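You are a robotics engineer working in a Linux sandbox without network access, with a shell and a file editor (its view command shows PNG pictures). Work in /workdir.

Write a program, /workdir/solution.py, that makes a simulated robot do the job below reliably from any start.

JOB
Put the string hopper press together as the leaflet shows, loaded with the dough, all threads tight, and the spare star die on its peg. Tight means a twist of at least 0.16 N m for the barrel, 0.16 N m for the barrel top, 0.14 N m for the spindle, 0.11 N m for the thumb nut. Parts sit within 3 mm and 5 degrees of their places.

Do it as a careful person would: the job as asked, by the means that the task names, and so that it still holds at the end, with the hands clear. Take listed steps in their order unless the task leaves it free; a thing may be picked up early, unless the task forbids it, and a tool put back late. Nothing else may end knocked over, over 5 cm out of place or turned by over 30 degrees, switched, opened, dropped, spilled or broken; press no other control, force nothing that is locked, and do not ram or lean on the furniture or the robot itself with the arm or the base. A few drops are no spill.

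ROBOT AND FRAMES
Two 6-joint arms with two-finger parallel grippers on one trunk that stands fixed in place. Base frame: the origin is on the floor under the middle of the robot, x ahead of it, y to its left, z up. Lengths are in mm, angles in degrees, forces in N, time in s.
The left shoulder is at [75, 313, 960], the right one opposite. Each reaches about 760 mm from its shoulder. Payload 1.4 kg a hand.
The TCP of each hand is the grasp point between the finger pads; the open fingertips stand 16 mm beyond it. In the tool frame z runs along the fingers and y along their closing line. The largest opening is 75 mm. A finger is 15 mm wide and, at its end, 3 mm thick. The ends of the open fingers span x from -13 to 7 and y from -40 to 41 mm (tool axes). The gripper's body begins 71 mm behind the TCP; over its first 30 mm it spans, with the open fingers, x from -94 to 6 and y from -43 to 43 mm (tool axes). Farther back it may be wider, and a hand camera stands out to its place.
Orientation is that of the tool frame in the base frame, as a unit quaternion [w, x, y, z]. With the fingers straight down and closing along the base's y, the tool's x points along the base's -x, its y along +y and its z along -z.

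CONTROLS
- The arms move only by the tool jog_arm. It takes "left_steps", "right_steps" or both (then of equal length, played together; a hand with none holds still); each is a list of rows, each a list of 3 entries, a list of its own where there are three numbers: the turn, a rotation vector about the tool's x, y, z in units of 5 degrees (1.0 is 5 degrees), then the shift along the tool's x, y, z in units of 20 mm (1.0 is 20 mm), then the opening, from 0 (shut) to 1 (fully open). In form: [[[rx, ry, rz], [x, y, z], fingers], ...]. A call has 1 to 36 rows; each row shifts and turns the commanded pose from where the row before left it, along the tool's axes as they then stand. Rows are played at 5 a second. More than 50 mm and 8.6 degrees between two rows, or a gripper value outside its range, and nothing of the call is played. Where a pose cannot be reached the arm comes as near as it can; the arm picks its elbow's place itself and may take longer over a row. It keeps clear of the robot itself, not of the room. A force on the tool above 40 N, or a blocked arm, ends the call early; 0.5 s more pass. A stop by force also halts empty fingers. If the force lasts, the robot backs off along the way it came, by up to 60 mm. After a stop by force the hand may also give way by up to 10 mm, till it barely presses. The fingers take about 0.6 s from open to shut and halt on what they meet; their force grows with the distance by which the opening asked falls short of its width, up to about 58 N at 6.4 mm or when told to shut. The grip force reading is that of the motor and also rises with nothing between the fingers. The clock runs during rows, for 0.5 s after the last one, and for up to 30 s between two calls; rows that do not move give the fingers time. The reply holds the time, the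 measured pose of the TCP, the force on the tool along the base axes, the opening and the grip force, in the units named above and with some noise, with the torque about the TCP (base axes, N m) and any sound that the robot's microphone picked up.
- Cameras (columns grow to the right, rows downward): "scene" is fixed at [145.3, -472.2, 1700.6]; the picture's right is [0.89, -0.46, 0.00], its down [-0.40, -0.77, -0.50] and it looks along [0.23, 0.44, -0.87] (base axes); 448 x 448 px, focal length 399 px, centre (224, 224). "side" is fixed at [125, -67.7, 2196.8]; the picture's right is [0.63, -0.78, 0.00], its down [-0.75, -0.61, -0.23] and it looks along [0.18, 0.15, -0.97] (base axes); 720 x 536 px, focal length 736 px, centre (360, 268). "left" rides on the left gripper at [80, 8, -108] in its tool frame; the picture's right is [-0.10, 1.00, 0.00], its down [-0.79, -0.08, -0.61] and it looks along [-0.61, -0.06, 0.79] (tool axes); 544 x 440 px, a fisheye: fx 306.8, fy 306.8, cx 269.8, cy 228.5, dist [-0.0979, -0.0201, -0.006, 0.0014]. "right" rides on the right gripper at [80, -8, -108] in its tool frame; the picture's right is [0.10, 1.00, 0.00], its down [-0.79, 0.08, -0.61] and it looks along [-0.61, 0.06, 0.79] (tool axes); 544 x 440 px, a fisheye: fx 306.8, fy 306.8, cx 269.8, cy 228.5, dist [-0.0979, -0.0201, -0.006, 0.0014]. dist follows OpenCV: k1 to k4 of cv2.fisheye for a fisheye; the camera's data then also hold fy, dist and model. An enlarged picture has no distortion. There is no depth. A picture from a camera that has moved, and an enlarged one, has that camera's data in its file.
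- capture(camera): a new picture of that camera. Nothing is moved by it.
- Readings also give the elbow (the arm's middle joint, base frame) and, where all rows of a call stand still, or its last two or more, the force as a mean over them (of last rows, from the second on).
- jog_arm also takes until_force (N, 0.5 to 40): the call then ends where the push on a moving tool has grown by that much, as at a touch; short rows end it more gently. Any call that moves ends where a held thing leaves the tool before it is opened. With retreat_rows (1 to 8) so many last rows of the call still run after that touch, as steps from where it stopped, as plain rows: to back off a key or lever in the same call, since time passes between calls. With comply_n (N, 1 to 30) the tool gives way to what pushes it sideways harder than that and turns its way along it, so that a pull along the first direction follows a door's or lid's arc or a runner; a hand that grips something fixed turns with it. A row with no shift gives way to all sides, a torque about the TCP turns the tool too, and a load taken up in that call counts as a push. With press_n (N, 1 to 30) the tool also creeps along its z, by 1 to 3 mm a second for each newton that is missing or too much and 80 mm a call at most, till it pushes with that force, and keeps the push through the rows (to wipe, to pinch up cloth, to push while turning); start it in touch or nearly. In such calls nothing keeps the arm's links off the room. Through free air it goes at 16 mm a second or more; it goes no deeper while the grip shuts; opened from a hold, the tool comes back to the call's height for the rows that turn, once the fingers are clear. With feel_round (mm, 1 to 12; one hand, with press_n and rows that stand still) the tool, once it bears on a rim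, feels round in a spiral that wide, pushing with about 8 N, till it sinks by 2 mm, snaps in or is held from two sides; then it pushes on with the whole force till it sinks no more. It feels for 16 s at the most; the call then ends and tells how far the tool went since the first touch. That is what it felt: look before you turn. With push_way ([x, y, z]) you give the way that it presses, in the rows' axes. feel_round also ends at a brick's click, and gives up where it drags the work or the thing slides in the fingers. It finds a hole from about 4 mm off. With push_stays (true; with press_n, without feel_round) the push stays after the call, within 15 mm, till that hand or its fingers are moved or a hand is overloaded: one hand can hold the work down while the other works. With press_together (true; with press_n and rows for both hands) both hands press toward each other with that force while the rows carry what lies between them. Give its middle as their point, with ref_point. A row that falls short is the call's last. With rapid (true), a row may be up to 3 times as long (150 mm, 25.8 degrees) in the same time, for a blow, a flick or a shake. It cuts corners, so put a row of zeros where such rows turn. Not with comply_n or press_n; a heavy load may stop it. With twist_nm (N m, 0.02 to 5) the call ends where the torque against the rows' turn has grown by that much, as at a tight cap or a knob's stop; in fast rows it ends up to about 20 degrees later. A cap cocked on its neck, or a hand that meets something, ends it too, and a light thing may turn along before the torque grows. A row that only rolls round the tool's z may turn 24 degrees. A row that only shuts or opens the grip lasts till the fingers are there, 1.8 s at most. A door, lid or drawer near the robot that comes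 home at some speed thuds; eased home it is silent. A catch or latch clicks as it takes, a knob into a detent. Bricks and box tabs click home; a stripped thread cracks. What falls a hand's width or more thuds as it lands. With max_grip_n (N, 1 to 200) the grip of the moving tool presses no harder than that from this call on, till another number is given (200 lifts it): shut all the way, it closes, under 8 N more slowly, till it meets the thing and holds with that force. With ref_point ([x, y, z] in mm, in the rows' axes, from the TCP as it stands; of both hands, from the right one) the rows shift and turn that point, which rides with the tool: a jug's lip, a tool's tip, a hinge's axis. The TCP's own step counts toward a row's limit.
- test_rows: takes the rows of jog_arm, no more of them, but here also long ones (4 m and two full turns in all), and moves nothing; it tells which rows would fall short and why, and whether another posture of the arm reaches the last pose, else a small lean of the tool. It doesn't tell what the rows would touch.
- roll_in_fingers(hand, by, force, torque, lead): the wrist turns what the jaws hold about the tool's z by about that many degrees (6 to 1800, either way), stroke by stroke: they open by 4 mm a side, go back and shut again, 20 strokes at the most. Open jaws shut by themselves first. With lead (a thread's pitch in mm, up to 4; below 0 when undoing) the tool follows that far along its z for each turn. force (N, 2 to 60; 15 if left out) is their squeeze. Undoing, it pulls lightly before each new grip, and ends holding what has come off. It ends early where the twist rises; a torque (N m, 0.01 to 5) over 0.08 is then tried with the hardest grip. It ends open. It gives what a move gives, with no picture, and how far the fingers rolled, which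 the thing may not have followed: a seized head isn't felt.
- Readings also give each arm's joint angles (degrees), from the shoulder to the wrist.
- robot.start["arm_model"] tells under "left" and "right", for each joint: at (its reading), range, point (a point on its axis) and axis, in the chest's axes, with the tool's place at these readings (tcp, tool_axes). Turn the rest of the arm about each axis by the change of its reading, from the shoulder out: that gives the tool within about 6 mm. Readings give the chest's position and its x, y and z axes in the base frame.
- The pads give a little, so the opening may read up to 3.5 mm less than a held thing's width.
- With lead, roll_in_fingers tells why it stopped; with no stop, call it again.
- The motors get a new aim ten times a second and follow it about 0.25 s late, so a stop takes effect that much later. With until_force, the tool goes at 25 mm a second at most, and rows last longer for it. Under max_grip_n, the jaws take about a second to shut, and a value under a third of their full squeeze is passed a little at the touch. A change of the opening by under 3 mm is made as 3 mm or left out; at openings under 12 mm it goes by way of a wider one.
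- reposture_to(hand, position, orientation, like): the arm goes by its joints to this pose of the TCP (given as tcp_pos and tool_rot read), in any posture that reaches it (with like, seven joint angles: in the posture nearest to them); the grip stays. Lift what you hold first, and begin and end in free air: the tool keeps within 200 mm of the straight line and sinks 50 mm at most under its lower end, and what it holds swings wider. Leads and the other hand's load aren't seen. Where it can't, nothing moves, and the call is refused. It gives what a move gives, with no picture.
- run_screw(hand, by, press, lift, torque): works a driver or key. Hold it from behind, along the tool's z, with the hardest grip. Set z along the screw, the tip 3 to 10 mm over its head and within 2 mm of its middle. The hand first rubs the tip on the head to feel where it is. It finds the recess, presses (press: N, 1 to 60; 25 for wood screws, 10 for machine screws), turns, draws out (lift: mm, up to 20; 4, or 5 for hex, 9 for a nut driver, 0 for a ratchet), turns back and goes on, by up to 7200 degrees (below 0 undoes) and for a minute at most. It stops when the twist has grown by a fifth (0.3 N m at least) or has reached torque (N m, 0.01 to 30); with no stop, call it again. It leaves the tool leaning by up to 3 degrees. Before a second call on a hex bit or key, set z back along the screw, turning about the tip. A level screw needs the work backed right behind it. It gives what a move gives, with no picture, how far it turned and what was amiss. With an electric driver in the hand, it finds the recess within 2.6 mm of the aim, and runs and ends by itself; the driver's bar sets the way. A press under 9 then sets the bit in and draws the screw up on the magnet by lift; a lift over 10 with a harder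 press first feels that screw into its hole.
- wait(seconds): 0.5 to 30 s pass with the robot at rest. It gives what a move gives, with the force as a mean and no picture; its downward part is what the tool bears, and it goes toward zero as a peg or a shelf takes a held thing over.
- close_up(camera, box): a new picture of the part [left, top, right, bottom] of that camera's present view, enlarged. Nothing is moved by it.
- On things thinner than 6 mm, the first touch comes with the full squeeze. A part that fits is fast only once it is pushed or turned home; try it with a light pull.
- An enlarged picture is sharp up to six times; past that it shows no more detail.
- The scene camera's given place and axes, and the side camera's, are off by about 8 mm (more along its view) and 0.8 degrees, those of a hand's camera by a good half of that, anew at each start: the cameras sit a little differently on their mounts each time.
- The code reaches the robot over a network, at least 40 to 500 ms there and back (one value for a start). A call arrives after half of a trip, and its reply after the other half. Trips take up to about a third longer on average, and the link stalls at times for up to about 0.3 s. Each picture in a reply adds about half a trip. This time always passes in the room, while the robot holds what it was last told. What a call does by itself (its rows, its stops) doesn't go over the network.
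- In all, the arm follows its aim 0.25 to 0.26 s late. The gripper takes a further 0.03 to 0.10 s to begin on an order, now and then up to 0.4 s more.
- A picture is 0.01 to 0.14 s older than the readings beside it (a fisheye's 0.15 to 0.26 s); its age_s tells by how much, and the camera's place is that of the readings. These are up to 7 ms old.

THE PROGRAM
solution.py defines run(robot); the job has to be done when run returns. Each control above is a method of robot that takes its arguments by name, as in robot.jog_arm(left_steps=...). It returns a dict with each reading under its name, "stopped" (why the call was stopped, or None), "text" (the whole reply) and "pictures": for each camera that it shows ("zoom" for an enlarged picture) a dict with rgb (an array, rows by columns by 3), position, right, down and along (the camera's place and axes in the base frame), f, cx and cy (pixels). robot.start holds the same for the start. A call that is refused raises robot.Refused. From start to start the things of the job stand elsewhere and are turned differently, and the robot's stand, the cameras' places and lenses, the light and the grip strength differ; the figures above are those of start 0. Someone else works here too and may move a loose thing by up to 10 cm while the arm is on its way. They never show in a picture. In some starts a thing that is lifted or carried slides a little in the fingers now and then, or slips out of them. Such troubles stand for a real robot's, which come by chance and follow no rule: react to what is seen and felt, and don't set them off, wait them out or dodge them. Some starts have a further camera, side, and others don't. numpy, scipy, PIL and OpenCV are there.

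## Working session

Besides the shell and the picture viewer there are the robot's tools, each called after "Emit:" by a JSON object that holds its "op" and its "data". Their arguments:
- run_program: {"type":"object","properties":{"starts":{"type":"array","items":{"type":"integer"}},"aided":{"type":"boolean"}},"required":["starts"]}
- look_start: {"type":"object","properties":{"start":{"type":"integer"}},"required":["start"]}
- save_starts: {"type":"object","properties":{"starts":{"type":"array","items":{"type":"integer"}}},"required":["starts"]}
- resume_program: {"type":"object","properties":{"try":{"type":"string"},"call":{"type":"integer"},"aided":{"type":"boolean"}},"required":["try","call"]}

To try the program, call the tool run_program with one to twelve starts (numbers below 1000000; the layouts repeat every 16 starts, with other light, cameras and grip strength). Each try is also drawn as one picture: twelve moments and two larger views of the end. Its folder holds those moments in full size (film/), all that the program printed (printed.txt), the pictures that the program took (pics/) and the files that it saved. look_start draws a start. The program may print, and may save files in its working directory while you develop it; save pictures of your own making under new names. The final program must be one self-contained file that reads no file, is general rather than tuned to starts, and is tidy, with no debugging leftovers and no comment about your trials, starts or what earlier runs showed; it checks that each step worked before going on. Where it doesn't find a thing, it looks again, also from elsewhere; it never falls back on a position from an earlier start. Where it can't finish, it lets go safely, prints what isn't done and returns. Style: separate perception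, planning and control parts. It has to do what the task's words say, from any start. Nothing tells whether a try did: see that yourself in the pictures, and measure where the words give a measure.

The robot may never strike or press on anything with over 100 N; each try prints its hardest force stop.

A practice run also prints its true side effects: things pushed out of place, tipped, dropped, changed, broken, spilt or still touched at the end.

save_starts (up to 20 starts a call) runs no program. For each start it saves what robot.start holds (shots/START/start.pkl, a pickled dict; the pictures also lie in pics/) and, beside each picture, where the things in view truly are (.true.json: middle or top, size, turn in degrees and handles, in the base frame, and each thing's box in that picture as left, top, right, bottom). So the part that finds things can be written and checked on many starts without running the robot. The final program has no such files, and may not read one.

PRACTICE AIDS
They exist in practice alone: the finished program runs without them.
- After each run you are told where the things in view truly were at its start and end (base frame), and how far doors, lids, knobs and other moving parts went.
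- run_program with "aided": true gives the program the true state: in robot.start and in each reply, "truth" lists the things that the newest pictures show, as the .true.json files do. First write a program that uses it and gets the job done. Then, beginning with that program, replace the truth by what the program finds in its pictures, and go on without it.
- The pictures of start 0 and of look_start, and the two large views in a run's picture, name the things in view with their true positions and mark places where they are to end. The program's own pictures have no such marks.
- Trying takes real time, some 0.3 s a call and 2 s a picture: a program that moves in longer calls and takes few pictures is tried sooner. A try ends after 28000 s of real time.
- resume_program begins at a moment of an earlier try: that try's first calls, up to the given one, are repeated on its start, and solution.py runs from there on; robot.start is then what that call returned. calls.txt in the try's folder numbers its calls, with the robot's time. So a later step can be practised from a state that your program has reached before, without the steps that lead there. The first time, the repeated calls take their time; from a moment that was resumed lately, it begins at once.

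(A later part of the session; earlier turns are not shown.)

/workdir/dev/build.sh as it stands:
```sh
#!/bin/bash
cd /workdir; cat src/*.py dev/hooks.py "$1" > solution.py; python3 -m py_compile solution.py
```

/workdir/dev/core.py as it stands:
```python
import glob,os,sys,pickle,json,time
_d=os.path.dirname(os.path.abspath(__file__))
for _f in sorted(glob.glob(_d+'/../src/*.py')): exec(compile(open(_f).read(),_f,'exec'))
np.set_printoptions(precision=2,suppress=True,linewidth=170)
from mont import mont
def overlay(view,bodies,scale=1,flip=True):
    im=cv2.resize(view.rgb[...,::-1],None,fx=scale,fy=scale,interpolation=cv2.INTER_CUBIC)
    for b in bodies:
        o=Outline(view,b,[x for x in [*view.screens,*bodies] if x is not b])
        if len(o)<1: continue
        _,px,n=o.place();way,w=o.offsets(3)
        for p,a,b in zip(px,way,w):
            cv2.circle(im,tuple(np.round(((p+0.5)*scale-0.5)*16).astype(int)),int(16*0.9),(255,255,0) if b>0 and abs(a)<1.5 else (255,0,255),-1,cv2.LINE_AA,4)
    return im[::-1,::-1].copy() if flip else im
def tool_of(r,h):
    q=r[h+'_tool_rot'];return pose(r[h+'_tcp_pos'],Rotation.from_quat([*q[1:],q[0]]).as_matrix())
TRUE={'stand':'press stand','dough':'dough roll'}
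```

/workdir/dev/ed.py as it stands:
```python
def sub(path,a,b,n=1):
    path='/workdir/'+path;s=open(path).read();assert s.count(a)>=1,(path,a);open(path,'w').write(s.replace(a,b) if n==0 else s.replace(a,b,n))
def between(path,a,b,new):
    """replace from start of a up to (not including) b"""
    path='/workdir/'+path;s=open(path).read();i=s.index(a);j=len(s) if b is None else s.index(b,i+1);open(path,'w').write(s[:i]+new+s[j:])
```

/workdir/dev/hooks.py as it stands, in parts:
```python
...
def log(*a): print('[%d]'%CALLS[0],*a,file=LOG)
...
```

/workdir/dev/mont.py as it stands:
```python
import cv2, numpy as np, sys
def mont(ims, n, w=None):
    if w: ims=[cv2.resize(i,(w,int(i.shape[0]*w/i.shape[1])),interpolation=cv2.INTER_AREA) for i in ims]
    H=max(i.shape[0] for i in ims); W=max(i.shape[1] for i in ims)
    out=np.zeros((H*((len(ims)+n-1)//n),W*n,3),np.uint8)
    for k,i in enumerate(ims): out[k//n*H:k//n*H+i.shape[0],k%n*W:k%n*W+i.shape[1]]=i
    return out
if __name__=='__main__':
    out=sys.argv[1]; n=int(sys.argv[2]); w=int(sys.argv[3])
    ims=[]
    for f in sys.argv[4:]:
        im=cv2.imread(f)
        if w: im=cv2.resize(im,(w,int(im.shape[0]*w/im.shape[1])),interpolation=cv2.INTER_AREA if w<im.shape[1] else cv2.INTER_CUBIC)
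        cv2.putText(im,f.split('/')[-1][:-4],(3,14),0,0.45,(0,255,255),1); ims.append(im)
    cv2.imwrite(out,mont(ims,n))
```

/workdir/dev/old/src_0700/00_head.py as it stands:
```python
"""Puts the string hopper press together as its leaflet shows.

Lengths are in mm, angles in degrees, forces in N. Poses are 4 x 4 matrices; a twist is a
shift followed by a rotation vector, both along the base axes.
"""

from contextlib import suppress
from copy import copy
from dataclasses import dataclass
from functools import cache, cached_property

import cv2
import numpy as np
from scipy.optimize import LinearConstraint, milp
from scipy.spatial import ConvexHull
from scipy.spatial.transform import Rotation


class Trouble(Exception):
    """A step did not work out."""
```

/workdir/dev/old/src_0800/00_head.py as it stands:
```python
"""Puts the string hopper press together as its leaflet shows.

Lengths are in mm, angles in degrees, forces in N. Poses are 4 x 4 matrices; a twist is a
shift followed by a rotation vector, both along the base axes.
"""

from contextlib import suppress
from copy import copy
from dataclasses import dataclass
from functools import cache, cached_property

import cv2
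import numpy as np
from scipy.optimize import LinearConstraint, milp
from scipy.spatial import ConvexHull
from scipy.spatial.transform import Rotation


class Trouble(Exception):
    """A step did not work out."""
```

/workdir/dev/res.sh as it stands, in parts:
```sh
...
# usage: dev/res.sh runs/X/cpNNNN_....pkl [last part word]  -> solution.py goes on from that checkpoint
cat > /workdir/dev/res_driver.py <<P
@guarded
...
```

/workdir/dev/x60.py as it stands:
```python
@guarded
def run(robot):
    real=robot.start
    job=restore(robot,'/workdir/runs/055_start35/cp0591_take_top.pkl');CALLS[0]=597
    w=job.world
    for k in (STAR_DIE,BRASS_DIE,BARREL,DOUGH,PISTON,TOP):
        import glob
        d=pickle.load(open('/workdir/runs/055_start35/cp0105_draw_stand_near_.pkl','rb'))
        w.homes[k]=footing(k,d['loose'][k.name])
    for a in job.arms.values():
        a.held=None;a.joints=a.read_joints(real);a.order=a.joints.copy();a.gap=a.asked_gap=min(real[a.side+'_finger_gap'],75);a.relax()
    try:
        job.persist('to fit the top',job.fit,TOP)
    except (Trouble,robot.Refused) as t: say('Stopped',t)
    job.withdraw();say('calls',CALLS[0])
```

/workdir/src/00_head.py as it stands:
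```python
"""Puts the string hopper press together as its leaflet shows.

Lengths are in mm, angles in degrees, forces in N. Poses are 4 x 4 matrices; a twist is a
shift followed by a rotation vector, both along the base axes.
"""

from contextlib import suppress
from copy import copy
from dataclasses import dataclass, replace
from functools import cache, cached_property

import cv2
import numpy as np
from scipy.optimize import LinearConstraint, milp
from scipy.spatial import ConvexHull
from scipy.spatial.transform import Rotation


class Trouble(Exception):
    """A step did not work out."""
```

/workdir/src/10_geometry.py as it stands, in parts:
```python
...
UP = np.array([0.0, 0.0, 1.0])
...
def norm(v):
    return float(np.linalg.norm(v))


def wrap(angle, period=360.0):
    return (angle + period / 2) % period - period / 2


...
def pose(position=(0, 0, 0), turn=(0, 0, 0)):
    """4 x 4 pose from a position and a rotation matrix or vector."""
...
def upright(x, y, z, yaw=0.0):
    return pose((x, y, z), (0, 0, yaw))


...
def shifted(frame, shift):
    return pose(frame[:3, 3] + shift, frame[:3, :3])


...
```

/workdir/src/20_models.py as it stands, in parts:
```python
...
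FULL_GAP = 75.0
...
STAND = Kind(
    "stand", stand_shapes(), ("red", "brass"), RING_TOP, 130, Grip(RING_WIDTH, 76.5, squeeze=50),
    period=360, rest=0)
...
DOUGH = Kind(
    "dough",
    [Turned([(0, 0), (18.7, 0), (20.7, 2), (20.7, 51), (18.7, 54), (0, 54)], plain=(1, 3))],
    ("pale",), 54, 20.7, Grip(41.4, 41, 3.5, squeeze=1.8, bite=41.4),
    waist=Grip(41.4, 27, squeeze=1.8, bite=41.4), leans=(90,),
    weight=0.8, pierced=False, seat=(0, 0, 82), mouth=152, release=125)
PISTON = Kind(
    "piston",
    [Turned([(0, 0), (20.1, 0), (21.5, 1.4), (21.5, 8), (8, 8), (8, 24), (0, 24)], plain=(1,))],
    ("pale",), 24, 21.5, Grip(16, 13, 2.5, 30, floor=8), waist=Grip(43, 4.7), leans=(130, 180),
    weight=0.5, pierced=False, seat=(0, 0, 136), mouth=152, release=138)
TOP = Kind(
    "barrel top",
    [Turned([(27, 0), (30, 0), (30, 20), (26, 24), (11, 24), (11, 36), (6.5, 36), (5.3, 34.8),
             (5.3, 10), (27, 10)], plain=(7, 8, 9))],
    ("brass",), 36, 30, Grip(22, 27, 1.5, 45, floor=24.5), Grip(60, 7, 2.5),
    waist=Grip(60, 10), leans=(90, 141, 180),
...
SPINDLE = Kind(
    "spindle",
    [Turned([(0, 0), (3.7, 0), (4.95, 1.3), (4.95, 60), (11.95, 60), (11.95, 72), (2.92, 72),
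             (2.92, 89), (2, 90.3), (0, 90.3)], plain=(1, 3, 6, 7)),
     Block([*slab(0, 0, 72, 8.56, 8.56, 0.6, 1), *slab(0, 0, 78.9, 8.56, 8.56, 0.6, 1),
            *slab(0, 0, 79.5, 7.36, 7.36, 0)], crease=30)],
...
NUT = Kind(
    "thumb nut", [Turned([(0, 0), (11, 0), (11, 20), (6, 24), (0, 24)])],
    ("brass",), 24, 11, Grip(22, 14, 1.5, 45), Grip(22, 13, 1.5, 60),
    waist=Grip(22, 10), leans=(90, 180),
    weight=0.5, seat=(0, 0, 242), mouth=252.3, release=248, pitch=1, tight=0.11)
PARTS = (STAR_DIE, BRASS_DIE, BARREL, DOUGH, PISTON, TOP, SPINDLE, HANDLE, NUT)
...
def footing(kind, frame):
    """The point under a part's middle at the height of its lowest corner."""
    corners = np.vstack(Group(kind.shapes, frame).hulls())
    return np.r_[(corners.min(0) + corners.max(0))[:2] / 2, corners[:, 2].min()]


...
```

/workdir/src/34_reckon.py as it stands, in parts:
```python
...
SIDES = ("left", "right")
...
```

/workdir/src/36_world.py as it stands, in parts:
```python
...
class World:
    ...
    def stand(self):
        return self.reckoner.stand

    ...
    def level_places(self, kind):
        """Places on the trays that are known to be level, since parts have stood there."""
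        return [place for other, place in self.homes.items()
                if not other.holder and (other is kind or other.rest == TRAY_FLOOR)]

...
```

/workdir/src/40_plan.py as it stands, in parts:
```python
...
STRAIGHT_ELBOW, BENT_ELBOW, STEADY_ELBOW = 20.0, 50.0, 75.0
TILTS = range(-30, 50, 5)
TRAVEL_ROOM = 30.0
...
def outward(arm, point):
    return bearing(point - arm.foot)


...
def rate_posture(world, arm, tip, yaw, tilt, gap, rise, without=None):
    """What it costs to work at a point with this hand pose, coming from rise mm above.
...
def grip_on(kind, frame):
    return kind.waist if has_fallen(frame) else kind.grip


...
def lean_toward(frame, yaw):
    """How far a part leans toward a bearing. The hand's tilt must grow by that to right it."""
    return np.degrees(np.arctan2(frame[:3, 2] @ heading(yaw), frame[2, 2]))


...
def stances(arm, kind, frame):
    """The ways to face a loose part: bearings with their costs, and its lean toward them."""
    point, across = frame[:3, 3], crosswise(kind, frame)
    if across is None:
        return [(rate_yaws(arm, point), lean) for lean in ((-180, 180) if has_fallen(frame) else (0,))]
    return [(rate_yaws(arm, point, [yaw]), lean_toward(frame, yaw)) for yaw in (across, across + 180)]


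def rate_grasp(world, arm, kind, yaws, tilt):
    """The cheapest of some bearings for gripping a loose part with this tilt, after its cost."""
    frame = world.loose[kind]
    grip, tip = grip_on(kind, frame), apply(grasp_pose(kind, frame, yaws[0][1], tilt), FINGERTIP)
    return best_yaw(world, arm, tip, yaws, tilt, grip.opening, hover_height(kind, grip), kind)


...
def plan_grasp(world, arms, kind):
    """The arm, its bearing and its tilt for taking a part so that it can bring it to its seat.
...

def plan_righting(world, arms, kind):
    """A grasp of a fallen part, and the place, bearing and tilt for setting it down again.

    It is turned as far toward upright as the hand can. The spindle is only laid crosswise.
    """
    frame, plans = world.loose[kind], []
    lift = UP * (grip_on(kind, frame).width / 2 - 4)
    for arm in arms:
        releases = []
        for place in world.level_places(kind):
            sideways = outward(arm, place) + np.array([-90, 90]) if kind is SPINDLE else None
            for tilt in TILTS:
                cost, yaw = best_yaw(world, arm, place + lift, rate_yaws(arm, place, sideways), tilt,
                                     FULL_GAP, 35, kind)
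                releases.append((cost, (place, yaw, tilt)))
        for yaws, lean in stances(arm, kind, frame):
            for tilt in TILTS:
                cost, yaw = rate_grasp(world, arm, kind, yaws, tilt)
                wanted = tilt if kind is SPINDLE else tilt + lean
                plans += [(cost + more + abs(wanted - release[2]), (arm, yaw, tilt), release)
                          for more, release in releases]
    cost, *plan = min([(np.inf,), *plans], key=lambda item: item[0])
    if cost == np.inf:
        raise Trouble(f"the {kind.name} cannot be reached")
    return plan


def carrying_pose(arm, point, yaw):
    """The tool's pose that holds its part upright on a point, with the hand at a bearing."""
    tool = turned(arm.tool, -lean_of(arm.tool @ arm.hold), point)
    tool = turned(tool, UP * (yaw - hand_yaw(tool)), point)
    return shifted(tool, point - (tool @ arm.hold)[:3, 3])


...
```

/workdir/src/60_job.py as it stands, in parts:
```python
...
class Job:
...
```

```bash
cd /workdir; grep "WATCH\|TROUBLE\|TEXT\|CLAIMS examine" runs/056_start35/dev.log | grep -v "reposture_to None\|see_thread\|WATCH fit\|WATCH screw\|WATCH place\|TROUBLE fit\|step_back" | cut -c1-170 | head -90
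```

```text
[602] WATCH locate barrel top  off [159. 239.] z -14 yaw 79 tilt 143 stand [453.   8.] -47 
[612] TROUBLE take barrel top the barrel top is not where it was ([612.0, 247.0, 744.0], [706.0, 783.0], 32.0, 143)
[619] CLAIMS examine barrel top 0.88 lean 142 bearing 63 at [617. 274. 726.] ([612.0, 247.0, 744.0], [706.0, 783.0], 32.0, 142)
[619] WATCH locate barrel top  off [159. 239.] z -14 yaw 79 tilt 142 stand [453.   8.] -47 
[628] WATCH take barrel top  off [156. 240.] z -3 yaw 79 tilt 142 stand [453.   8.] -47 
[646] WATCH put_back barrel top  off [131. 271.] z 4 yaw 24 tilt 180 stand [453.   8.] -47 
[650] CLAIMS examine barrel top 0.89 lean 179 bearing 36 at [589. 307. 726.] ([584.0, 279.0, 742.0], [724.0, 760.0], -23.0, 180)
[650] WATCH locate barrel top  off [131. 271.] z 4 yaw 24 tilt 180 stand [453.   8.] -47 
[663] WATCH take barrel top  off [129. 270.] z 18 yaw 24 tilt 179 stand [453.   8.] -47 
[678] WATCH put_back barrel top  off [116. 302.] z 4 yaw -69 tilt 180 stand [453.   8.] -47 
[682] CLAIMS examine barrel top 0.88 lean 179 bearing 41 at [572. 337. 726.] ([569.0, 310.0, 742.0], [724.0, 760.0], -116.0, 180)
[682] WATCH locate barrel top  off [116. 302.] z 4 yaw -69 tilt 180 stand [453.   8.] -47 
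[693] WATCH take barrel top  off [113. 302.] z 16 yaw -69 tilt 179 stand [453.   8.] -47 
[710] WATCH put_back barrel top  off [112. 290.] z -14 yaw -172 tilt 143 stand [453.   8.] -47 
[714] CLAIMS examine barrel top 0.87 lean 142 bearing 73 at [566. 321. 726.] ([565.0, 298.0, 744.0], [706.0, 783.0], 141.0, 143)
[714] WATCH locate barrel top  off [112. 290.] z -14 yaw -172 tilt 143 stand [453.   8.] -47 
[723] WATCH take barrel top  off [110. 290.] z -2 yaw -172 tilt 142 stand [453.   8.] -47 
[741] WATCH put_back barrel top  off [129. 272.] z -14 yaw 120 tilt 143 stand [453.   8.] -47 
[745] CLAIMS examine barrel top 0.20 lean 134 bearing -158 at [568. 306. 725.] ([582.0, 280.0, 744.0], [706.0, 783.0], 73.0, 143)
[749] CLAIMS examine barrel top 0.94 lean 143 bearing 9 at [583. 307. 724.] ([582.0, 280.0, 744.0], [706.0, 783.0], 73.0, 143)
[749] WATCH locate barrel top  off [129. 272.] z -14 yaw 120 tilt 143 stand [453.   8.] -47 
[764] WATCH take barrel top  off [127. 272.] z -1 yaw 120 tilt 143 stand [453.   8.] -47 
[773] WATCH put_back barrel top  off [ -10. -177.] z -14 yaw 82 tilt 143 stand [453.   8.] -47 
[782] WATCH locate barrel top  off [ -10. -177.] z -14 yaw 82 tilt 143 stand [453.   8.] -47 
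[788] TROUBLE take barrel top the barrel top is not where it was ([443.0, -169.0, 744.0], [706.0, 783.0], 35.0, 143)
[814] CLAIMS examine barrel top 0.86 lean 144 bearing -71 at [ 453. -147.  717.] ([443.0, -169.0, 744.0], [706.0, 783.0], 35.0, 143)
[814] WATCH locate barrel top  off [ -10. -177.] z -14 yaw 82 tilt 143 stand [453.   8.] -47 
[829] WATCH take barrel top  off [ -12. -177.] z 1 yaw 82 tilt 143 stand [453.   8.] -47 
[841] WATCH put_back barrel top  off [ 187. -139.] z 4 yaw 162 tilt 180 stand [453.   8.] -47 
[847] CLAIMS examine barrel top 0.36 lean 0 bearing 0 at [ 687. -114.  725.] ([640.0, -131.0, 742.0], [724.0, 760.0], 115.0, 180)
[851] CLAIMS examine barrel top 0.82 lean 179 bearing 56 at [676. -99. 725.] ([640.0, -131.0, 742.0], [724.0, 760.0], 115.0, 180)
[851] WATCH locate barrel top  off [ 187. -139.] z 4 yaw 162 tilt 180 stand [453.   8.] -47 
[873] WATCH take barrel top  off [ 184. -140.] z 15 yaw 162 tilt 179 stand [453.   8.] -47 
[890] WATCH put_back barrel top  off [ -29. -142.] z 4 yaw 103 tilt 180 stand [453.   8.] -47 
[898] WATCH locate barrel top  off [ -29. -142.] z 4 yaw 103 tilt 180 stand [453.   8.] -47 
[908] WATCH take barrel top  off [ -28. -143.] z 19 yaw 103 tilt 180 stand [453.   8.] -47 
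[924] WATCH put_back barrel top  off [119. 301.] z 4 yaw 74 tilt 180 stand [453.   8.] -47 
[928] CLAIMS examine barrel top 0.87 lean 179 bearing 31 at [574. 337. 727.] ([572.0, 309.0, 742.0], [724.0, 760.0], 27.0, 180)
[928] WATCH locate barrel top  off [119. 301.] z 4 yaw 74 tilt 180 stand [453.   8.] -47 
[940] WATCH take barrel top  off [119. 301.] z 18 yaw 74 tilt 180 stand [453.   8.] -47 
[954] WATCH put_back barrel top  off [208. 288.] z -14 yaw -163 tilt 143 stand [453.   8.] -47 
[958] CLAIMS examine barrel top 0.59 lean 141 bearing 38 at [667. 329. 720.] ([661.0, 296.0, 744.0], [706.0, 783.0], 150.0, 143)
[958] WATCH locate barrel top  off [208. 288.] z -14 yaw -163 tilt 143 stand [453.   8.] -47 
[966] TROUBLE take barrel top the barrel top is not where it was ([661.0, 296.0, 744.0], [706.0, 783.0], 150.0, 143)
[973] CLAIMS examine barrel top 0.65 lean 138 bearing -33 at [667. 331. 719.] ([661.0, 296.0, 744.0], [706.0, 783.0], 150.0, 143)
[973] WATCH locate barrel top  off [208. 288.] z -14 yaw -163 tilt 143 stand [453.   8.] -47 
[993] TROUBLE take barrel top the barrel top is not where it was ([661.0, 296.0, 744.0], [706.0, 783.0], 150.0, 143)
[1000] CLAIMS examine barrel top 0.63 lean 138 bearing -24 at [664. 330. 721.] ([660.0, 297.0, 744.0], [706.0, 783.0], 155.0, 143)
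[1000] WATCH locate barrel top  off [207. 289.] z -14 yaw -158 tilt 143 stand [453.   8.] -47 
[1009] TROUBLE take barrel top the barrel top is not where it was ([660.0, 297.0, 744.0], [706.0, 783.0], 155.0, 143)
[1016] CLAIMS examine barrel top False ([660.0, 297.0, 744.0], [706.0, 783.0], 155.0, 142)
[1020] CLAIMS examine barrel top 0.92 lean 139 bearing 25 at [659. 331. 725.] ([660.0, 297.0, 744.0], [706.0, 783.0], 155.0, 142)
[1020] WATCH locate barrel top  off [207. 289.] z -14 yaw -158 tilt 142 stand [453.   8.] -47 
[1041] WATCH take barrel top  off [204. 289.] z -5 yaw -158 tilt 143 stand [453.   8.] -47 
[1056] WATCH put_back barrel top  off [  -9. -179.] z 4 yaw 167 tilt 180 stand [453.   8.] -47 
[1072] CLAIMS examine barrel top False ([444.0, -171.0, 742.0], [724.0, 760.0], 120.0, 180)
[1078] CLAIMS examine barrel top 0.91 lean 177 bearing 136 at [ 455. -154.  720.] ([444.0, -171.0, 742.0], [724.0, 760.0], 120.0, 180)
[1078] WATCH locate barrel top  off [  -9. -179.] z 4 yaw 167 tilt 180 stand [453.   8.] -47 
[1094] TROUBLE take barrel top a pose is out of reach ([444.0, -171.0, 742.0], [724.0, 760.0], 120.0, 180)
[1116] WATCH take barrel top  off [ -11. -176.] z 12 yaw 167 tilt 179 stand [453.   8.] -47 
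[1134] WATCH put_back barrel top  off [116. 303.] z 4 yaw 82 tilt 180 stand [453.   8.] -47 
[1138] CLAIMS examine barrel top 0.88 lean 179 bearing 55 at [571. 338. 726.] ([569.0, 311.0, 742.0], [724.0, 760.0], 35.0, 180)
[1138] WATCH locate barrel top  off [116. 303.] z 4 yaw 82 tilt 180 stand [453.   8.] -47 
[1147] WATCH take barrel top  off [113. 302.] z 16 yaw 82 tilt 179 stand [453.   8.] -47 
[1164] WATCH put_back barrel top  off [ -17. -191.] z -14 yaw -85 tilt 143 stand [453.   8.] -47 
[1170] WATCH locate barrel top  off [ -17. -191.] z -14 yaw -85 tilt 143 stand [453.   8.] -47 
[1188] WATCH take barrel top  off [ -21. -192.] z 1 yaw -84 tilt 143 stand [453.   8.] -47 
[1204] WATCH put_back barrel top  off [ 186. -135.] z 4 yaw -62 tilt 180 stand [453.   8.] -47 
[1210] CLAIMS examine barrel top 0.28 lean 178 bearing 111 at [673. -91. 724.] ([639.0, -127.0, 742.0], [724.0, 760.0], -109.0, 180)
[1214] CLAIMS examine barrel top 0.77 lean 179 bearing 62 at [676. -95. 725.] ([639.0, -127.0, 742.0], [724.0, 760.0], -109.0, 180)
[1214] WATCH locate barrel top  off [ 186. -135.] z 4 yaw -62 tilt 180 stand [453.   8.] -47 
[1235] WATCH take barrel top  off [ 183. -137.] z 15 yaw -62 tilt 179 stand [453.   8.] -47 
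[1249] WATCH put_back barrel top  off [ -26. -142.] z 4 yaw -141 tilt 180 stand [453.   8.] -47 
[1257] WATCH locate barrel top  off [ -26. -142.] z 4 yaw -141 tilt 180 stand [453.   8.] -47 
[1267] WATCH take barrel top  off [ -29. -140.] z 14 yaw -142 tilt 179 stand [453.   8.] -47 
[1288] WATCH put_back barrel top  off [112. 289.] z -14 yaw 140 tilt 143 stand [453.   8.] -47 
[1295] CLAIMS examine barrel top 0.88 lean 142 bearing 70 at [567. 320. 725.] ([565.0, 297.0, 744.0], [706.0, 783.0], 93.0, 143)
[1295] WATCH locate barrel top  off [112. 289.] z -14 yaw 140 tilt 143 stand [453.   8.] -47 
[1314] WATCH take barrel top  off [110. 289.] z -2 yaw 140 tilt 143 stand [453.   8.] -47 
[1334] WATCH put_back barrel top  off [123. 301.] z 4 yaw 160 tilt 180 stand [453.   8.] -47 
[1338] CLAIMS examine barrel top 0.87 lean 179 bearing 31 at [579. 337. 726.] ([576.0, 309.0, 742.0], [724.0, 760.0], 113.0, 180)
[1338] WATCH locate barrel top  off [123. 301.] z 4 yaw 160 tilt 180 stand [453.   8.] -47 
[1349] WATCH take barrel top  off [122. 301.] z 19 yaw 160 tilt 180 stand [453.   8.] -47 
[1366] WATCH put_back barrel top  off [120. 230.] z -14 yaw -82 tilt 143 stand [453.   8.] -47 
[1370] CLAIMS examine barrel top 0.93 lean 142 bearing 126 at [584. 261. 726.] ([573.0, 238.0, 744.0], [706.0, 783.0], -129.0, 143)
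[1370] WATCH locate barrel top  off [120. 230.] z -14 yaw -82 tilt 143 stand [453.   8.] -47 
[1377] WATCH take barrel top  off [121. 230.] z 2 yaw -82 tilt 143 stand [453.   8.] -47 
[1401] WATCH put_back barrel top  off [120. 212.] z 4 yaw 82 tilt 180 stand [453.   8.] -47 
[1405] CLAIMS examine barrel top 0.85 lean 179 bearing 43 at [583. 248. 726.] ([573.0, 220.0, 742.0], [724.0, 760.0], 35.0, 180)
[1405] WATCH locate barrel top  off [120. 212.] z 4 yaw 82 tilt 180 stand [453.   8.] -47 
```

View /workdir/runs/056_start35/film.png

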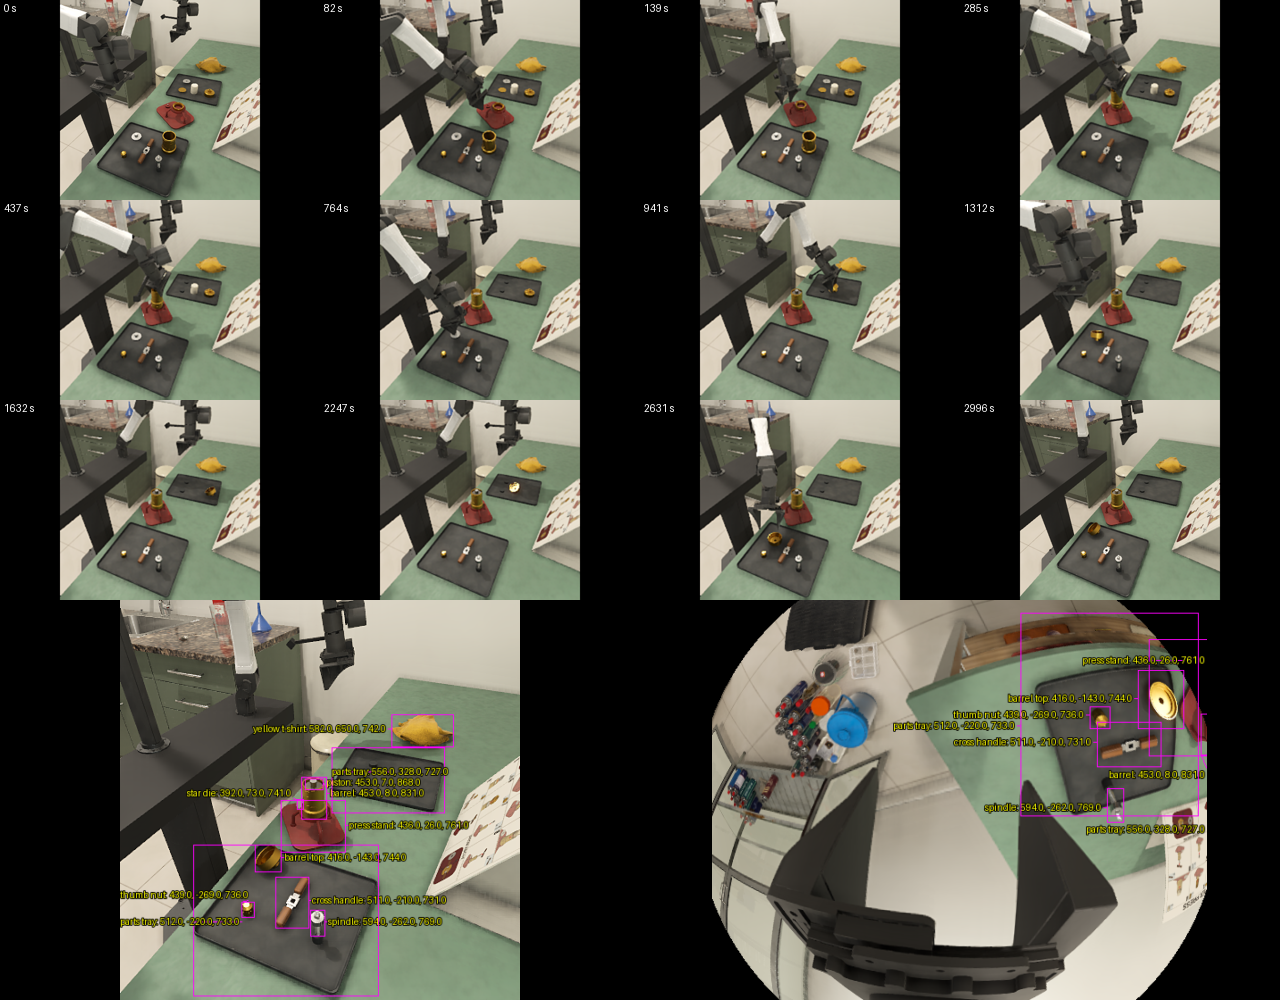

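```bash
cd /workdir; awk -F'[][]' '$2>=619 && $2<=648' runs/056_start35/dev.log | grep -v "fit_hold\|search_stand" | cut -c1-200; ls runs/056_start35 | grep cp | head; sed -n 30,52p runs/056_start35/calls.txt
```

```text
[619] CLAIMS examine barrel top 0.88 lean 142 bearing 63 at [617. 274. 726.] ([612.0, 247.0, 744.0], [706.0, 783.0], 32.0, 142)
[619] WATCH locate barrel top  off [159. 239.] z -14 yaw 79 tilt 142 stand [453.   8.] -47 
[620] l relax<travel t919 tip [471.1 314.7 953.7] lag [-0.03  0.08 -0.1   0.02 -0.09 -0.01] mv [ 0.03 -0.08  0.1  -0.02  0.09  0.01] gap 74.6 0.1 f [ 1.   0.  -0.1] m [0.06, 0.01, -0.01]
[621] l follow<travel t923 tip [620.1 278.  805.5] lag [ 0.3   1.29 -1.05  0.02  0.63  0.51] mv [ 10.12  29.86 -19.33 -18.02  28.11  69.5 ] gap 74.6 0.1 f [-3.3  1.3  0.5] m [-0.08, 0.06, -0.02]
[622] fit fit_in_depth sup 0.99 d [ 1.54  0.16 -0.59  0.57 -0.04 -1.42] sd [0.07 0.1  0.12 0.76 1.23 1.93]
[623] l follow<slide t926 tip [618.7 278.4 746.3] lag [ 0.24  1.02 -0.18 -0.17  0.18 -0.49] mv [  0.03   3.23   7.11 -10.1   -0.04  -0.82] gap 74.6 0.0 f [ 3.2 -0.5  1.8] m [-0.01, 0.02, 0.05]
[624] l settle<take t927 tip [619.8 277.2 746.3] lag [ 0.01 -0.05  0.16 -0.6  -0.2  -0.08] mv [-0.01  0.05 -0.16 -0.11 -0.49  0.08] gap 74.6 0.0 f [-14.9   4.9   0.3] m [0.02, -0.07, -0.03]
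[625] l relax<settle t928 tip [620.4 278.  746.8] lag [ 0.08  0.03  0.03  0.07 -0.03 -0.  ] mv [-0.08 -0.03 -0.03 -0.07  0.03  0.  ] gap 74.6 0.1 f [0.1 0.  0. ] m [0.0, 0.03, -0.03]
[626] fit fit_in_depth sup 0.83 d [-0.04  1.46  0.63  0.3   1.17 -0.55] sd [0.09 0.15 0.08 1.03 2.07 2.96]
[626] fit fit_in_depth sup 0.84 d [-0.03  1.47  0.62 -0.19  0.23  0.83] sd [0.04 0.06 0.04 0.66 1.25 1.83]
[626] fit fit_in_depth sup 0.83 d [-0.03  1.47  0.62 -0.29  0.03  1.12] sd [0.05 0.08 0.05 0.73 1.42 2.06]
[626] fit fit_in_depth sup 0.84 d [-0.04  1.47  0.62 -0.03  0.54  0.39] sd [0.03 0.06 0.04 0.49 0.91 1.34]
[626] fit fit_in_depth sup 0.83 d [-0.03  1.47  0.62 -0.29  0.03  1.11] sd [0.05 0.08 0.05 0.72 1.39 2.03]
[627] l set_gap<close t930 tip [619.5 277.9 745.8] lag [ 0.07  0.02 -0.14  0.08 -0.01  0.01] mv [ 0.01  0.01  0.16 -0.   -0.01 -0.01] gap 60.1 35.7 f [-1.9  0.4 -0.1] m [0.02, -0.06, 0.01]
[628] l follow<slide t932 tip [617.1 278.7 757.5] lag [ 0.03 -1.05 -1.1   0.79 -0.02  0.05] mv [-0.05 -1.03 -0.87  2.4   0.01 -0.07] gap 60.1 36.2 f [-0.9  0.6 -4.7] m [0.0, -0.08, 0.0]
[628] WATCH take barrel top  off [156. 240.] z -3 yaw 79 tilt 142 stand [453.   8.] -47 
[628] CHECKPOINT cp0628_take_top 628 real 861s
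[629] l relax<travel t933 tip [617.3 279.4 756.8] lag [ 0.06 -0.08 -0.03  0.15 -0.06 -0.02] mv [-0.06  0.08  0.03 -0.15  0.06  0.02] gap 60.1 36.3 f [-0.2  0.3 -0.9] m [0.01, 0.04, 0.03]
[630] l follow<travel t938 tip [568.2 305.  783.2] lag [-0.13  1.06  0.4  -0.43 -0.34 -0.55] mv [ -8.42 -33.42  69.26 -69.42 -28.46 -66.61] gap 60.1 36.5 f [ 0.6 -0.6  2.2] m [-0.02, 0.12, 0.03]
[631] l follow<slide t940 tip [568.6 306.3 752.7] lag [-0.28  0.81  0.21 -0.87 -0.33 -0.54] mv [-0.17  5.11  0.01 -4.82 -0.12 -0.17] gap 60.1 36.2 f [-0.8 -0.5  1.5] m [-0.06, 0.1, 0.07]
[632] l settle<put_back t941 tip [568.9 306.7 753.3] lag [-0.05  0.08 -0.04  0.08  0.35 -0.08] mv [ 0.05 -0.08  0.04 -0.08  0.39  0.08] gap 60.1 35.9 f [ 0.6 -0.8 -1.4] m [-0.01, 0.06, -0.03]
[633] l settle<put_back t942 tip [568.3 307.6 752.8] lag [-0.09  0.05 -0.02  0.3   0.21 -0.07] mv [ 0.05  0.03 -0.02  0.18  0.42 -0.01] gap 60.1 35.9 f [-0.3  0.2 -1.7] m [-0.01, 0.0, 0.0]
[634] l relax<settle t943 tip [568.4 306.6 753. ] lag [-0.09  0.04 -0.01 -0.01  0.1   0.  ] mv [ 0.09 -0.04  0.01  0.01 -0.09 -0.  ] gap 60.1 36.5 f [ 1.8  0.7 -4. ] m [-0.01, -0.1, -0.02]
[635] l follow<slide t945 tip [570.  307.  750.2] lag [-0.28  1.07  0.34 -0.41 -0.3  -0.45] mv [-0.31  0.68  0.15 -1.41 -0.89 -0.3 ] gap 60.1 36.1 f [-1.1 -1.2  2.2] m [0.03, 0.2, 0.09]
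[636] l settle<put_back t946 tip [570.1 306.9 750.3] lag [-0.03  0.87  0.01  0.    0.44 -0.01] mv [ 0.03 -0.01 -0.01 -0.    0.07  0.01] gap 60.1 35.8 f [-2.1 -1.5  1.9] m [-0.03, 0.12, -0.03]
[637] l settle<put_back t947 tip [570.  306.6 750.1] lag [-0.12  1.07  0.    0.45  0.49 -0.11] mv [ 0.08  0.02  0.01 -0.    0.21  0.11] gap 60.1 36.6 f [-3.6  0.2  2.9] m [0.01, 0.06, -0.03]
[638] l settle<put_back t948 tip [569.9 307.4 749.9] lag [-0.01  1.27  0.01  0.6   0.75 -0.09] mv [-0.11  0.03 -0.01 -0.01 -0.09 -0.02] gap 60.1 36.5 f [-5.  -0.3  3.2] m [0.07, -0.04, 0.06]
[639] l settle<put_back t949 tip [570.2 306.1 750.1] lag [-0.19  1.51 -0.02  0.86  0.46 -0.13] mv [ 0.18 -0.01  0.03 -0.1   0.1   0.04] gap 60.1 35.9 f [ 1.1 -0.5  1.5] m [-0.01, 0.21, -0.08]
[640] l settle<put_back t950 tip [570.1 307.  749.9] lag [-0.09  1.7  -0.    0.48  0.87 -0.1 ] mv [-0.11  0.02 -0.02  0.02 -0.01 -0.02] gap 60.1 36.4 f [-2.8 -0.3  5.1] m [-0.06, 0.19, -0.04]
[641] l settle<put_back t952 tip [570.6 306.8 749.8] lag [-0.11  1.84  0.02  0.84  0.71 -0.08] mv [ 0.02  0.1  -0.03 -0.17 -0.01 -0.03] gap 60.1 36.2 f [-3.7  0.1  4.2] m [-0.02, 0.17, -0.05]
[642] l settle<put_back t952 tip [572.4 307.1 749.6] lag [-0.08  1.8   0.08  1.39  0.9  -0.11] mv [-0.03  0.26 -0.06 -0.62  0.01  0.03] gap 60.1 36.6 f [-3.8 -0.8  4.3] m [0.0, 0.12, -0.04]
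[643] l settle<put_back t954 tip [572.7 307.  750.4] lag [-0.1   0.11  0.06  1.52  0.99 -0.11] mv [ 0.02 -0.11  0.02  0.01 -0.    0.01] gap 60.1 36.2 f [ 0.2 -0.1 -0.3] m [-0.03, -0.04, -0.04]
[644] l relax<settle t954 tip [573.  305.8 750.5] lag [-0.09 -0.01  0.02  0.04  0.1  -0.  ] mv [ 0.09  0.01 -0.02 -0.04 -0.09  0.  ] gap 60.1 36.0 f [-0.4  0.1 -1. ] m [-0.02, -0.02, 0.0]
[645] l set_gap<let_go t956 tip [573.  306.1 750.5] lag [-0.06 -0.63 -0.35 -1.43  0.03  0.03] mv [-0.03  0.01 -0.01 -0.    0.   -0.01] gap 70.1 0.1 f [-1.  -0.1 -1.2] m [0.03, 0.12, -0.02]
[646] l follow<slide t958 tip [549.7 305.2 767.5] lag [-0.12 -1.12  0.46  0.58 -0.09 -0.11] mv [-0.03 -6.22  6.13  0.4  -0.02 -0.01] gap 70.1 0.0 f [ 4.5 -0.1 -4.5] m [0.0, -0.1, 0.0]
[646] WATCH put_back barrel top  off [131. 271.] z 4 yaw 24 tilt 180 stand [453.   8.] -47 
[647] l relax<travel t959 tip [549.7 305.  767.1] lag [-0.03 -0.06  0.02  0.02 -0.02 -0.  ] mv [ 0.03  0.06 -0.02 -0.02  0.02  0.  ] gap 70.1 0.0 f [ 0.8  0.  -0.4] m [0.0, 0.0, -0.03]
[648] l follow<travel t964 tip [471.9 316.1 954.7] lag [-0.33  0.33 -0.59  0.44  0.24 -0.36] mv [ -1.57   1.9  -63.31 102.67   0.99  -2.09] gap 70.1 0.0 f [-7.3 -0.6 -4.1] m [-0.02, -0.04, 0.05]
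cp0628_take_top.pkl
cp0663_take_top.pkl
cp0693_take_top.pkl
cp0723_take_top.pkl
cp0764_take_top.pkl
cp0829_take_top.pkl
cp0873_take_top.pkl
cp0908_take_top.pkl
cp0940_take_top.pkl
cp1041_take_top.pkl
30 50.7 s jog_arm
31 51.6 s reposture_to
32 55.9 s jog_arm
33 56.0 s close_up
34 56.4 s capture
35 59.2 s close_up
36 60.3 s reposture_to
37 63.2 s jog_arm
38 63.3 s close_up
39 64.4 s reposture_to
40 67.5 s jog_arm
41 67.6 s close_up
42 68.8 s reposture_to
43 72.5 s jog_arm
44 72.6 s close_up
45 73.6 s reposture_to
46 77.2 s jog_arm
47 77.4 s close_up
48 78.5 s reposture_to
49 81.2 s jog_arm
50 81.3 s close_up
51 82.4 s reposture_to
52 86.7 s jog_arm
```

```bash
cd /workdir; cat > dev/t22.py <<'P'
from core import *
KINDS={k.name:k for k in (STAND,*PARTS)}
def load(path):
    d=pickle.load(open(path,'rb'))
    class R: start=d['start']
    job=Job(R);w=job.world;r=w.reckoner;r.errors,r.covariance,r.stand=d['rk'];w.bare=d['bare'];w.loose={KINDS[k]:v for k,v in d['loose'].items()}
    w.fitted={KINDS[k]:v for k,v in d['fitted'].items()};w.homes={KINDS[k]:v for k,v in d.get('homes',{}).items()}
    for h in SIDES:
        for k,v in d['arms'][h][0].items(): k in ('mount','joints','order','play') and setattr(job.arms[h],k,v)
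    return job
if __name__=='__main__':
    job=load('/workdir/runs/056_start35/cp0628_take_top.pkl');w=job.world
    a=job.arms['left'];print(a.chain.low,a.chain.high)
    print({k.name:v.round() for k,v in w.homes.items()})
    for arm in job.arms.values():
      for place in w.level_places(TOP):
        print(arm.side,place.round(),round(norm((place-arm.foot)[:2])))
        for dy in (-120,-105,-90,-60,0,60,90,105,120):
            ok=[t for t in range(-60,66,5) if rate_posture(w,arm,place+UP*26,outward(arm,place)+dy,t,75,35,TOP)<np.inf]
            print('  ',dy,ok and (min(ok),max(ok)),end='')
        print()
P
cd dev; python3 t22.py
```

```text
[-148.  -88.    2.  -88.    2. -118.] [173. 118. 175.  88. 178. 118.]
{'star die': array([483., 391., 735.]), 'brass die': array([496., 287., 734.]), 'barrel': array([ 616., -121.,  722.]), 'dough': array([564., 308., 722.]), 'piston': array([ 464., -140.,  724.]), 'barrel top': array([650., 327., 724.])}
left [ 616. -121.  722.] 698
   -120 []   -105 []   -90 []   -60 []   0 []   60 []   90 []   105 []   120 []
left [564. 308. 722.] 505
   -120 (-40, -15)   -105 (-40, 20)   -90 (-35, 40)   -60 (0, 55)   0 (5, 55)   60 (0, 55)   90 (-30, 50)   105 (-40, 25)   120 (-40, -15)
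left [ 464. -140.  724.] 597
   -120 (-45, -25)   -105 []   -90 []   -60 []   0 (25, 55)   60 (40, 55)   90 []   105 []   120 []
left [650. 327. 724.] 591
   -120 (-45, -25)   -105 []   -90 []   -60 (45, 55)   0 (25, 55)   60 (40, 55)   90 []   105 []   120 (-45, -25)
right [ 616. -121.  722.] 584
   -120 []   -105 []   -90 []   -60 []   0 (25, 55)   60 (40, 50)   90 []   105 []   120 []
right [564. 308. 722.] 790
   -120 []   -105 []   -90 []   -60 []   0 []   60 []   90 []   105 []   120 []
right [ 464. -140.  724.] 435
   -120 (-35, 0)   -105 (-35, 10)   -90 (-35, 35)   -60 (-15, 55)   0 (-5, 55)   60 (-10, 55)   90 (-10, 45)   105 (-35, 20)   120 (-45, -20)
right [650. 327. 724.] 861
   -120 []   -105 []   -90 []   -60 []   0 []   60 []   90 []   105 []   120 []
```

```bash
cd /workdir; cat > /tmp/e.py <<'P'
import sys; sys.path.insert(0,'/workdir/dev')
from ed import *
between('src/40_plan.py','def plan_righting(world, arms, kind):','def carrying_pose(arm, point, yaw):','''def release_options(world, arm, kind):
    """Places, bearings and tilts at which the hand can let go of a fallen part, with their costs.

    At a steep tilt the hand has to stay a little higher.
    """
    lift, options = UP * (grip_on(kind, world.loose[kind]).width / 2 - 4), []
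    places = sorted(world.level_places(kind), key=lambda place: norm(place - arm.foot))[:2]
    for place, turn, tilt in product(places, (-105, -75, 0, 75, 105), STEEP_TILTS):
        yaw = outward(arm, place) + turn
        for drop in (0, 12, 24):
            cost = rate_posture(world, arm, place + lift + UP * drop, yaw, tilt, FULL_GAP, 35, kind)
            if cost < np.inf:
                options.append((cost + 0.6 * drop, (place + UP * drop, yaw, tilt)))
    return options


def rate_release(arm, kind, place, yaw, lean):
    """What it costs to let go of a part that leans so far toward the bearing yaw.

    Best of all it comes to stand. Else it should lie with its head across the arm's line and
    a little toward the robot, from where the hand can turn it farthest.
    """
    costs = [] if kind.holder else [2 * abs(lean)]
    head = abs(wrap(yaw + 180 * (lean < 0) - outward(arm, place)))
    costs += [60 + 0.2 * rest + 2 * abs(abs(lean) - rest) + 0.5 * abs(head - 105)
              for rest in kind.leans]
    return min(costs)


def plan_righting(world, arms, kind):
    """A grasp of a fallen part, and the place, bearing and tilt for setting it down again."""
    best = (np.inf, None, None)
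    for arm in arms:
        releases = release_options(world, arm, kind)
        for (yaws, lean), tilt in product(stances(arm, kind, world.loose[kind]), STEEP_TILTS):
            cost, yaw = rate_grasp(world, arm, kind, yaws, tilt)
            for more, (place, facing, final) in releases if cost < np.inf else ():
                more = cost + more
                total = 0.5 * more + rate_release(arm, kind, place, facing, tilt + lean - final)
                if total < best[0]:
                    best = total, (arm, yaw, tilt), (place, facing, final)
    if best[0] == np.inf:
        raise Trouble(f"the {kind.name} cannot be reached")
    return best[1:]


''')
sub('src/40_plan.py','TILTS = range(-30, 50, 5)','TILTS, STEEP_TILTS = range(-40, 50, 5), range(-55, 75, 5)')
sub('src/00_head.py','from functools import cache, cached_property\n','from functools import cache, cached_property\nfrom itertools import product\n')
P
python3 /tmp/e.py; cat > dev/t23.py <<'P'
from t22 import *
job=load('/workdir/runs/056_start35/cp0628_take_top.pkl');w=job.world
for kind,lean,xy in ((TOP,143,(617,274)),(TOP,180,(617,274)),(TOP,143,(560,300)),(DOUGH,90,(560,300)),(PISTON,130,(470,-150)),(SPINDLE,83,(600,-150)),(NUT,90,(470,-150))):
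  for b in ((0,) if lean==180 else (0,63,105,180,-120)):
    f=upright(0,0,0,b)@pose(turn=(0,lean,0));f=shifted(f,np.array([*xy,w.table+4])-footing(kind,f));old=w.loose.get(kind);w.loose[kind]=f
    t=time.time()
    g=plan_grasp(w,job.arms.values(),kind) if kind is SPINDLE else None
    if g: print(kind.name,lean,b,'direct',g[0].side,g[1:]);continue
    try:
        (a,yaw,tilt),(place,fy,ft)=plan_righting(w,job.arms.values(),kind)
        l=lean_toward(f,yaw) if lean<180 else None
        print(kind.name,lean,b,a.side,'grasp',round(wrap(yaw-outward(a,f[:3,3]))),tilt,'release',place.round(),round(wrap(fy-outward(a,place))),ft,'left',l and round(tilt+l-ft),'%.1fs'%(time.time()-t))
    except Trouble as e: print(kind.name,lean,b,e)
    del w.loose[kind]
P
cd dev; python3 t23.py
```

```text
barrel top 143 0 left grasp 3 20 release [564. 308. 722.] 105 20 left 143 11.0s
barrel top 143 63 left grasp 66 40 release [564. 308. 722.] -105 5 left 178 11.3s
barrel top 143 105 left grasp 108 -35 release [564. 308. 722.] 105 20 left 88 11.6s
barrel top 143 180 left grasp 3 50 release [564. 308. 722.] -75 -5 left -88 11.0s
barrel top 143 -120 left grasp 62 50 release [564. 308. 722.] -75 -5 left -88 11.5s
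barrel top 180 0 left grasp 0 50 release [564. 308. 722.] -75 10 left None 19.4s
barrel top 143 0 left grasp 0 10 release [564. 308. 722.] -105 10 left 143 11.9s
barrel top 143 63 left grasp 64 10 release [564. 308. 722.] -105 10 left 143 12.1s
barrel top 143 105 left grasp 106 -35 release [564. 308. 722.] 105 20 left 88 12.4s
barrel top 143 180 left grasp 0 50 release [564. 308. 722.] -75 -5 left -88 12.4s
barrel top 143 -120 left grasp 59 50 release [564. 308. 722.] -75 -5 left -88 12.2s
dough 90 0 left grasp 0 10 release [564. 308. 722.] -105 10 left 90 11.8s
dough 90 63 left grasp 66 0 release [650. 327. 748.] 0 60 left 30 12.1s
dough 90 105 left grasp -72 50 release [564. 308. 734.] -105 -40 left 0 11.9s
dough 90 180 left grasp 0 50 release [564. 308. 734.] -105 -40 left 0 12.0s
dough 90 -120 left grasp 57 50 release [564. 308. 734.] -105 -40 left 0 12.2s
piston 130 0 right grasp -20 -5 release [ 464. -140.  724.] -105 -5 left 130 12.4s
piston 130 63 right grasp 43 20 release [ 464. -140.  724.] 105 20 left 130 12.4s
piston 130 105 right grasp 86 -5 release [ 464. -140.  724.] -105 -5 left 130 12.1s
piston 130 180 left grasp 47 50 release [564. 308. 746.] 105 -50 left -30 11.9s
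piston 130 -120 right grasp 40 20 release [ 464. -140.  724.] -75 20 left -130 11.9s
spindle 83 0 right grasp -17 25 release [ 464. -140.  724.] 105 20 left 88 11.6s
spindle 83 63 right grasp 51 35 release [ 464. -140.  724.] -75 35 left 83 11.6s
spindle 83 105 the spindle cannot be reached
spindle 83 180 right grasp -14 20 release [ 464. -140.  724.] -75 20 left -83 10.4s
spindle 83 -120 right grasp 41 25 release [ 464. -140.  724.] -75 25 left -83 10.4s
thumb nut 90 0 right grasp -21 -5 release [ 464. -140.  748.] 0 55 left 30 10.2s
thumb nut 90 63 right grasp 44 -15 release [ 464. -140.  748.] 0 55 left 20 9.9s
thumb nut 90 105 right grasp 86 -15 release [ 464. -140.  748.] 0 55 left 20 10.0s
thumb nut 90 180 left grasp 47 45 release [564. 308. 746.] 105 -45 left 0 9.8s
thumb nut 90 -120 right grasp 39 45 release [ 464. -140.  748.] -105 -40 left -5 10.2s
```

```bash
cd /workdir; cat > /tmp/e.py <<'P'
import sys; sys.path.insert(0,'/workdir/dev')
from ed import *
between('src/40_plan.py','    costs = [] if kind.holder else [2 * abs(lean)]','def plan_righting','''    tipping = np.degrees(np.arctan2(kind.radius, kind.height / 2))
    if abs(lean) < 0.85 * tipping and not kind.holder:
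        return abs(lean)
    head = abs(wrap(yaw + 180 * (lean < 0) - outward(arm, place)))
    return min(60 + 0.5 * rest + 2 * abs(abs(lean) - rest) + 0.5 * abs(head - 105)
               for rest in kind.leans)


''')
P
python3 /tmp/e.py; sed -i 's/^    try:$/    global ATTEMPTS;ATTEMPTS=2\n    try:/' dev/x60.py; cat >> dev/hooks.py <<'P'
_pr=plan_righting
def plan_righting(w,arms,kind):
    r=_pr(w,arms,kind);(a,yaw,tilt),(place,fy,ft)=r;f=w.loose[kind];l=lean_toward(f,yaw)
    log('WATCH plan_righting',kind.name,a.side,'lean %d grasp %d %d'%(l,wrap(yaw-outward(a,f[:3,3])),tilt),'release',place.round(),round(wrap(fy-outward(a,place))),ft,'left %d'%(tilt+l-ft));return r
P
cd dev; sed -i 's/,(DOUGH,90,(560,300)).*$/):/' t23.py; python3 t23.py; cd ..; dev/build.sh dev/x60.py
```

```text
barrel top 143 0 left grasp 3 20 release [564. 308. 722.] 105 20 left 143 11.7s
barrel top 143 63 left grasp -114 -10 release [564. 308. 722.] -75 -10 left -143 11.5s
barrel top 143 105 left grasp -72 50 release [564. 308. 746.] 105 -50 left -43 11.0s
barrel top 143 180 left grasp 3 50 release [564. 308. 746.] 105 -50 left -43 10.9s
barrel top 143 -120 left grasp 62 50 release [564. 308. 746.] 105 -50 left -43 10.7s
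barrel top 180 0 left grasp 0 50 release [564. 308. 722.] 105 -40 left None 17.5s
barrel top 143 0 left grasp 0 5 release [564. 308. 734.] -75 55 left 93 10.8s
barrel top 143 63 left grasp 64 0 release [564. 308. 722.] -75 50 left 93 11.3s
barrel top 143 105 left grasp -74 50 release [564. 308. 746.] 105 -50 left -43 11.0s
barrel top 143 180 left grasp 0 50 release [564. 308. 746.] 105 -50 left -43 10.6s
barrel top 143 -120 left grasp 59 50 release [564. 308. 746.] 105 -50 left -43 10.6s
```

Emit:
{"op": "resume_program", "data": {"try": "055_start35", "call": 597, "aided": true}}

```text
start 35: the program ran to its end; ended at 1223 s after 171 calls; force stops 0; side effects: none; picture: runs/057_start35/film.png
truly, at the start (base frame, mm): press stand middle [533.0, 50.0, 761.0], turned -33.0 degrees; brass die middle [496.0, 263.0, 735.0], turned -86.0 degrees; star die middle [488.0, 367.0, 735.0], turned -86.0 degrees; dough roll middle [564.0, 280.0, 751.0], turned -79.0 degrees; piston middle [434.0, -164.0, 736.0], turned -88.0 degrees; cross handle middle [511.0, -210.0, 731.0], turned -88.0 degrees; barrel middle [589.0, -157.0, 765.0], turned -88.0 degrees; barrel top middle [652.0, 296.0, 742.0], turned -42.0 degrees; spindle middle [594.0, -262.0, 769.0], turned -88.0 degrees; thumb nut middle [439.0, -269.0, 736.0], turned -88.0 degrees; parts tray middle [512.0, -220.0, 733.0], turned -88.0 degrees; yellow t-shirt middle [582.0, 650.0, 742.0], its own corners (two of the hem, then the upper outer ends) [[531.0, 626.0, 723.0], [586.0, 656.0, 722.0], [615.0, 588.0, 721.0], [538.0, 765.0, 721.0]], the middle of its top edge [628.0, 685.0, 722.0], 22% lying open; parts tray middle [556.0, 328.0, 727.0], turned -86.0 degrees
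truly, at the end (base frame, mm): press stand middle [436.0, 26.0, 761.0], turned -47.0 degrees; star die middle [392.0, 73.0, 741.0], turned -129.0 degrees; piston middle [453.0, 8.0, 868.0], turned -100.0 degrees; cross handle middle [511.0, -210.0, 731.0], turned -88.0 degrees; barrel middle [453.0, 8.0, 831.0], turned -20.0 degrees; barrel top middle [453.0, 8.0, 880.0], turned 169.0 degrees; spindle middle [594.0, -262.0, 769.0], turned -88.0 degrees; thumb nut middle [439.0, -269.0, 736.0], turned -88.0 degrees; parts tray middle [556.0, 328.0, 727.0], turned -86.0 degrees; parts tray middle [512.0, -220.0, 733.0], turned -88.0 degrees; yellow t-shirt middle [582.0, 650.0, 742.0], its own corners (two of the hem, then the upper outer ends) [[531.0, 626.0, 723.0], [586.0, 656.0, 722.0], [615.0, 588.0, 721.0], [538.0, 765.0, 721.0]], the middle of its top edge [628.0, 685.0, 722.0], 22% lying open
Attempt 1 to fit the top failed: a move was stopped: stopped in row 6 (left hand): the held thing left the tool; the commanded pose is now the measured one.
calls 768
```

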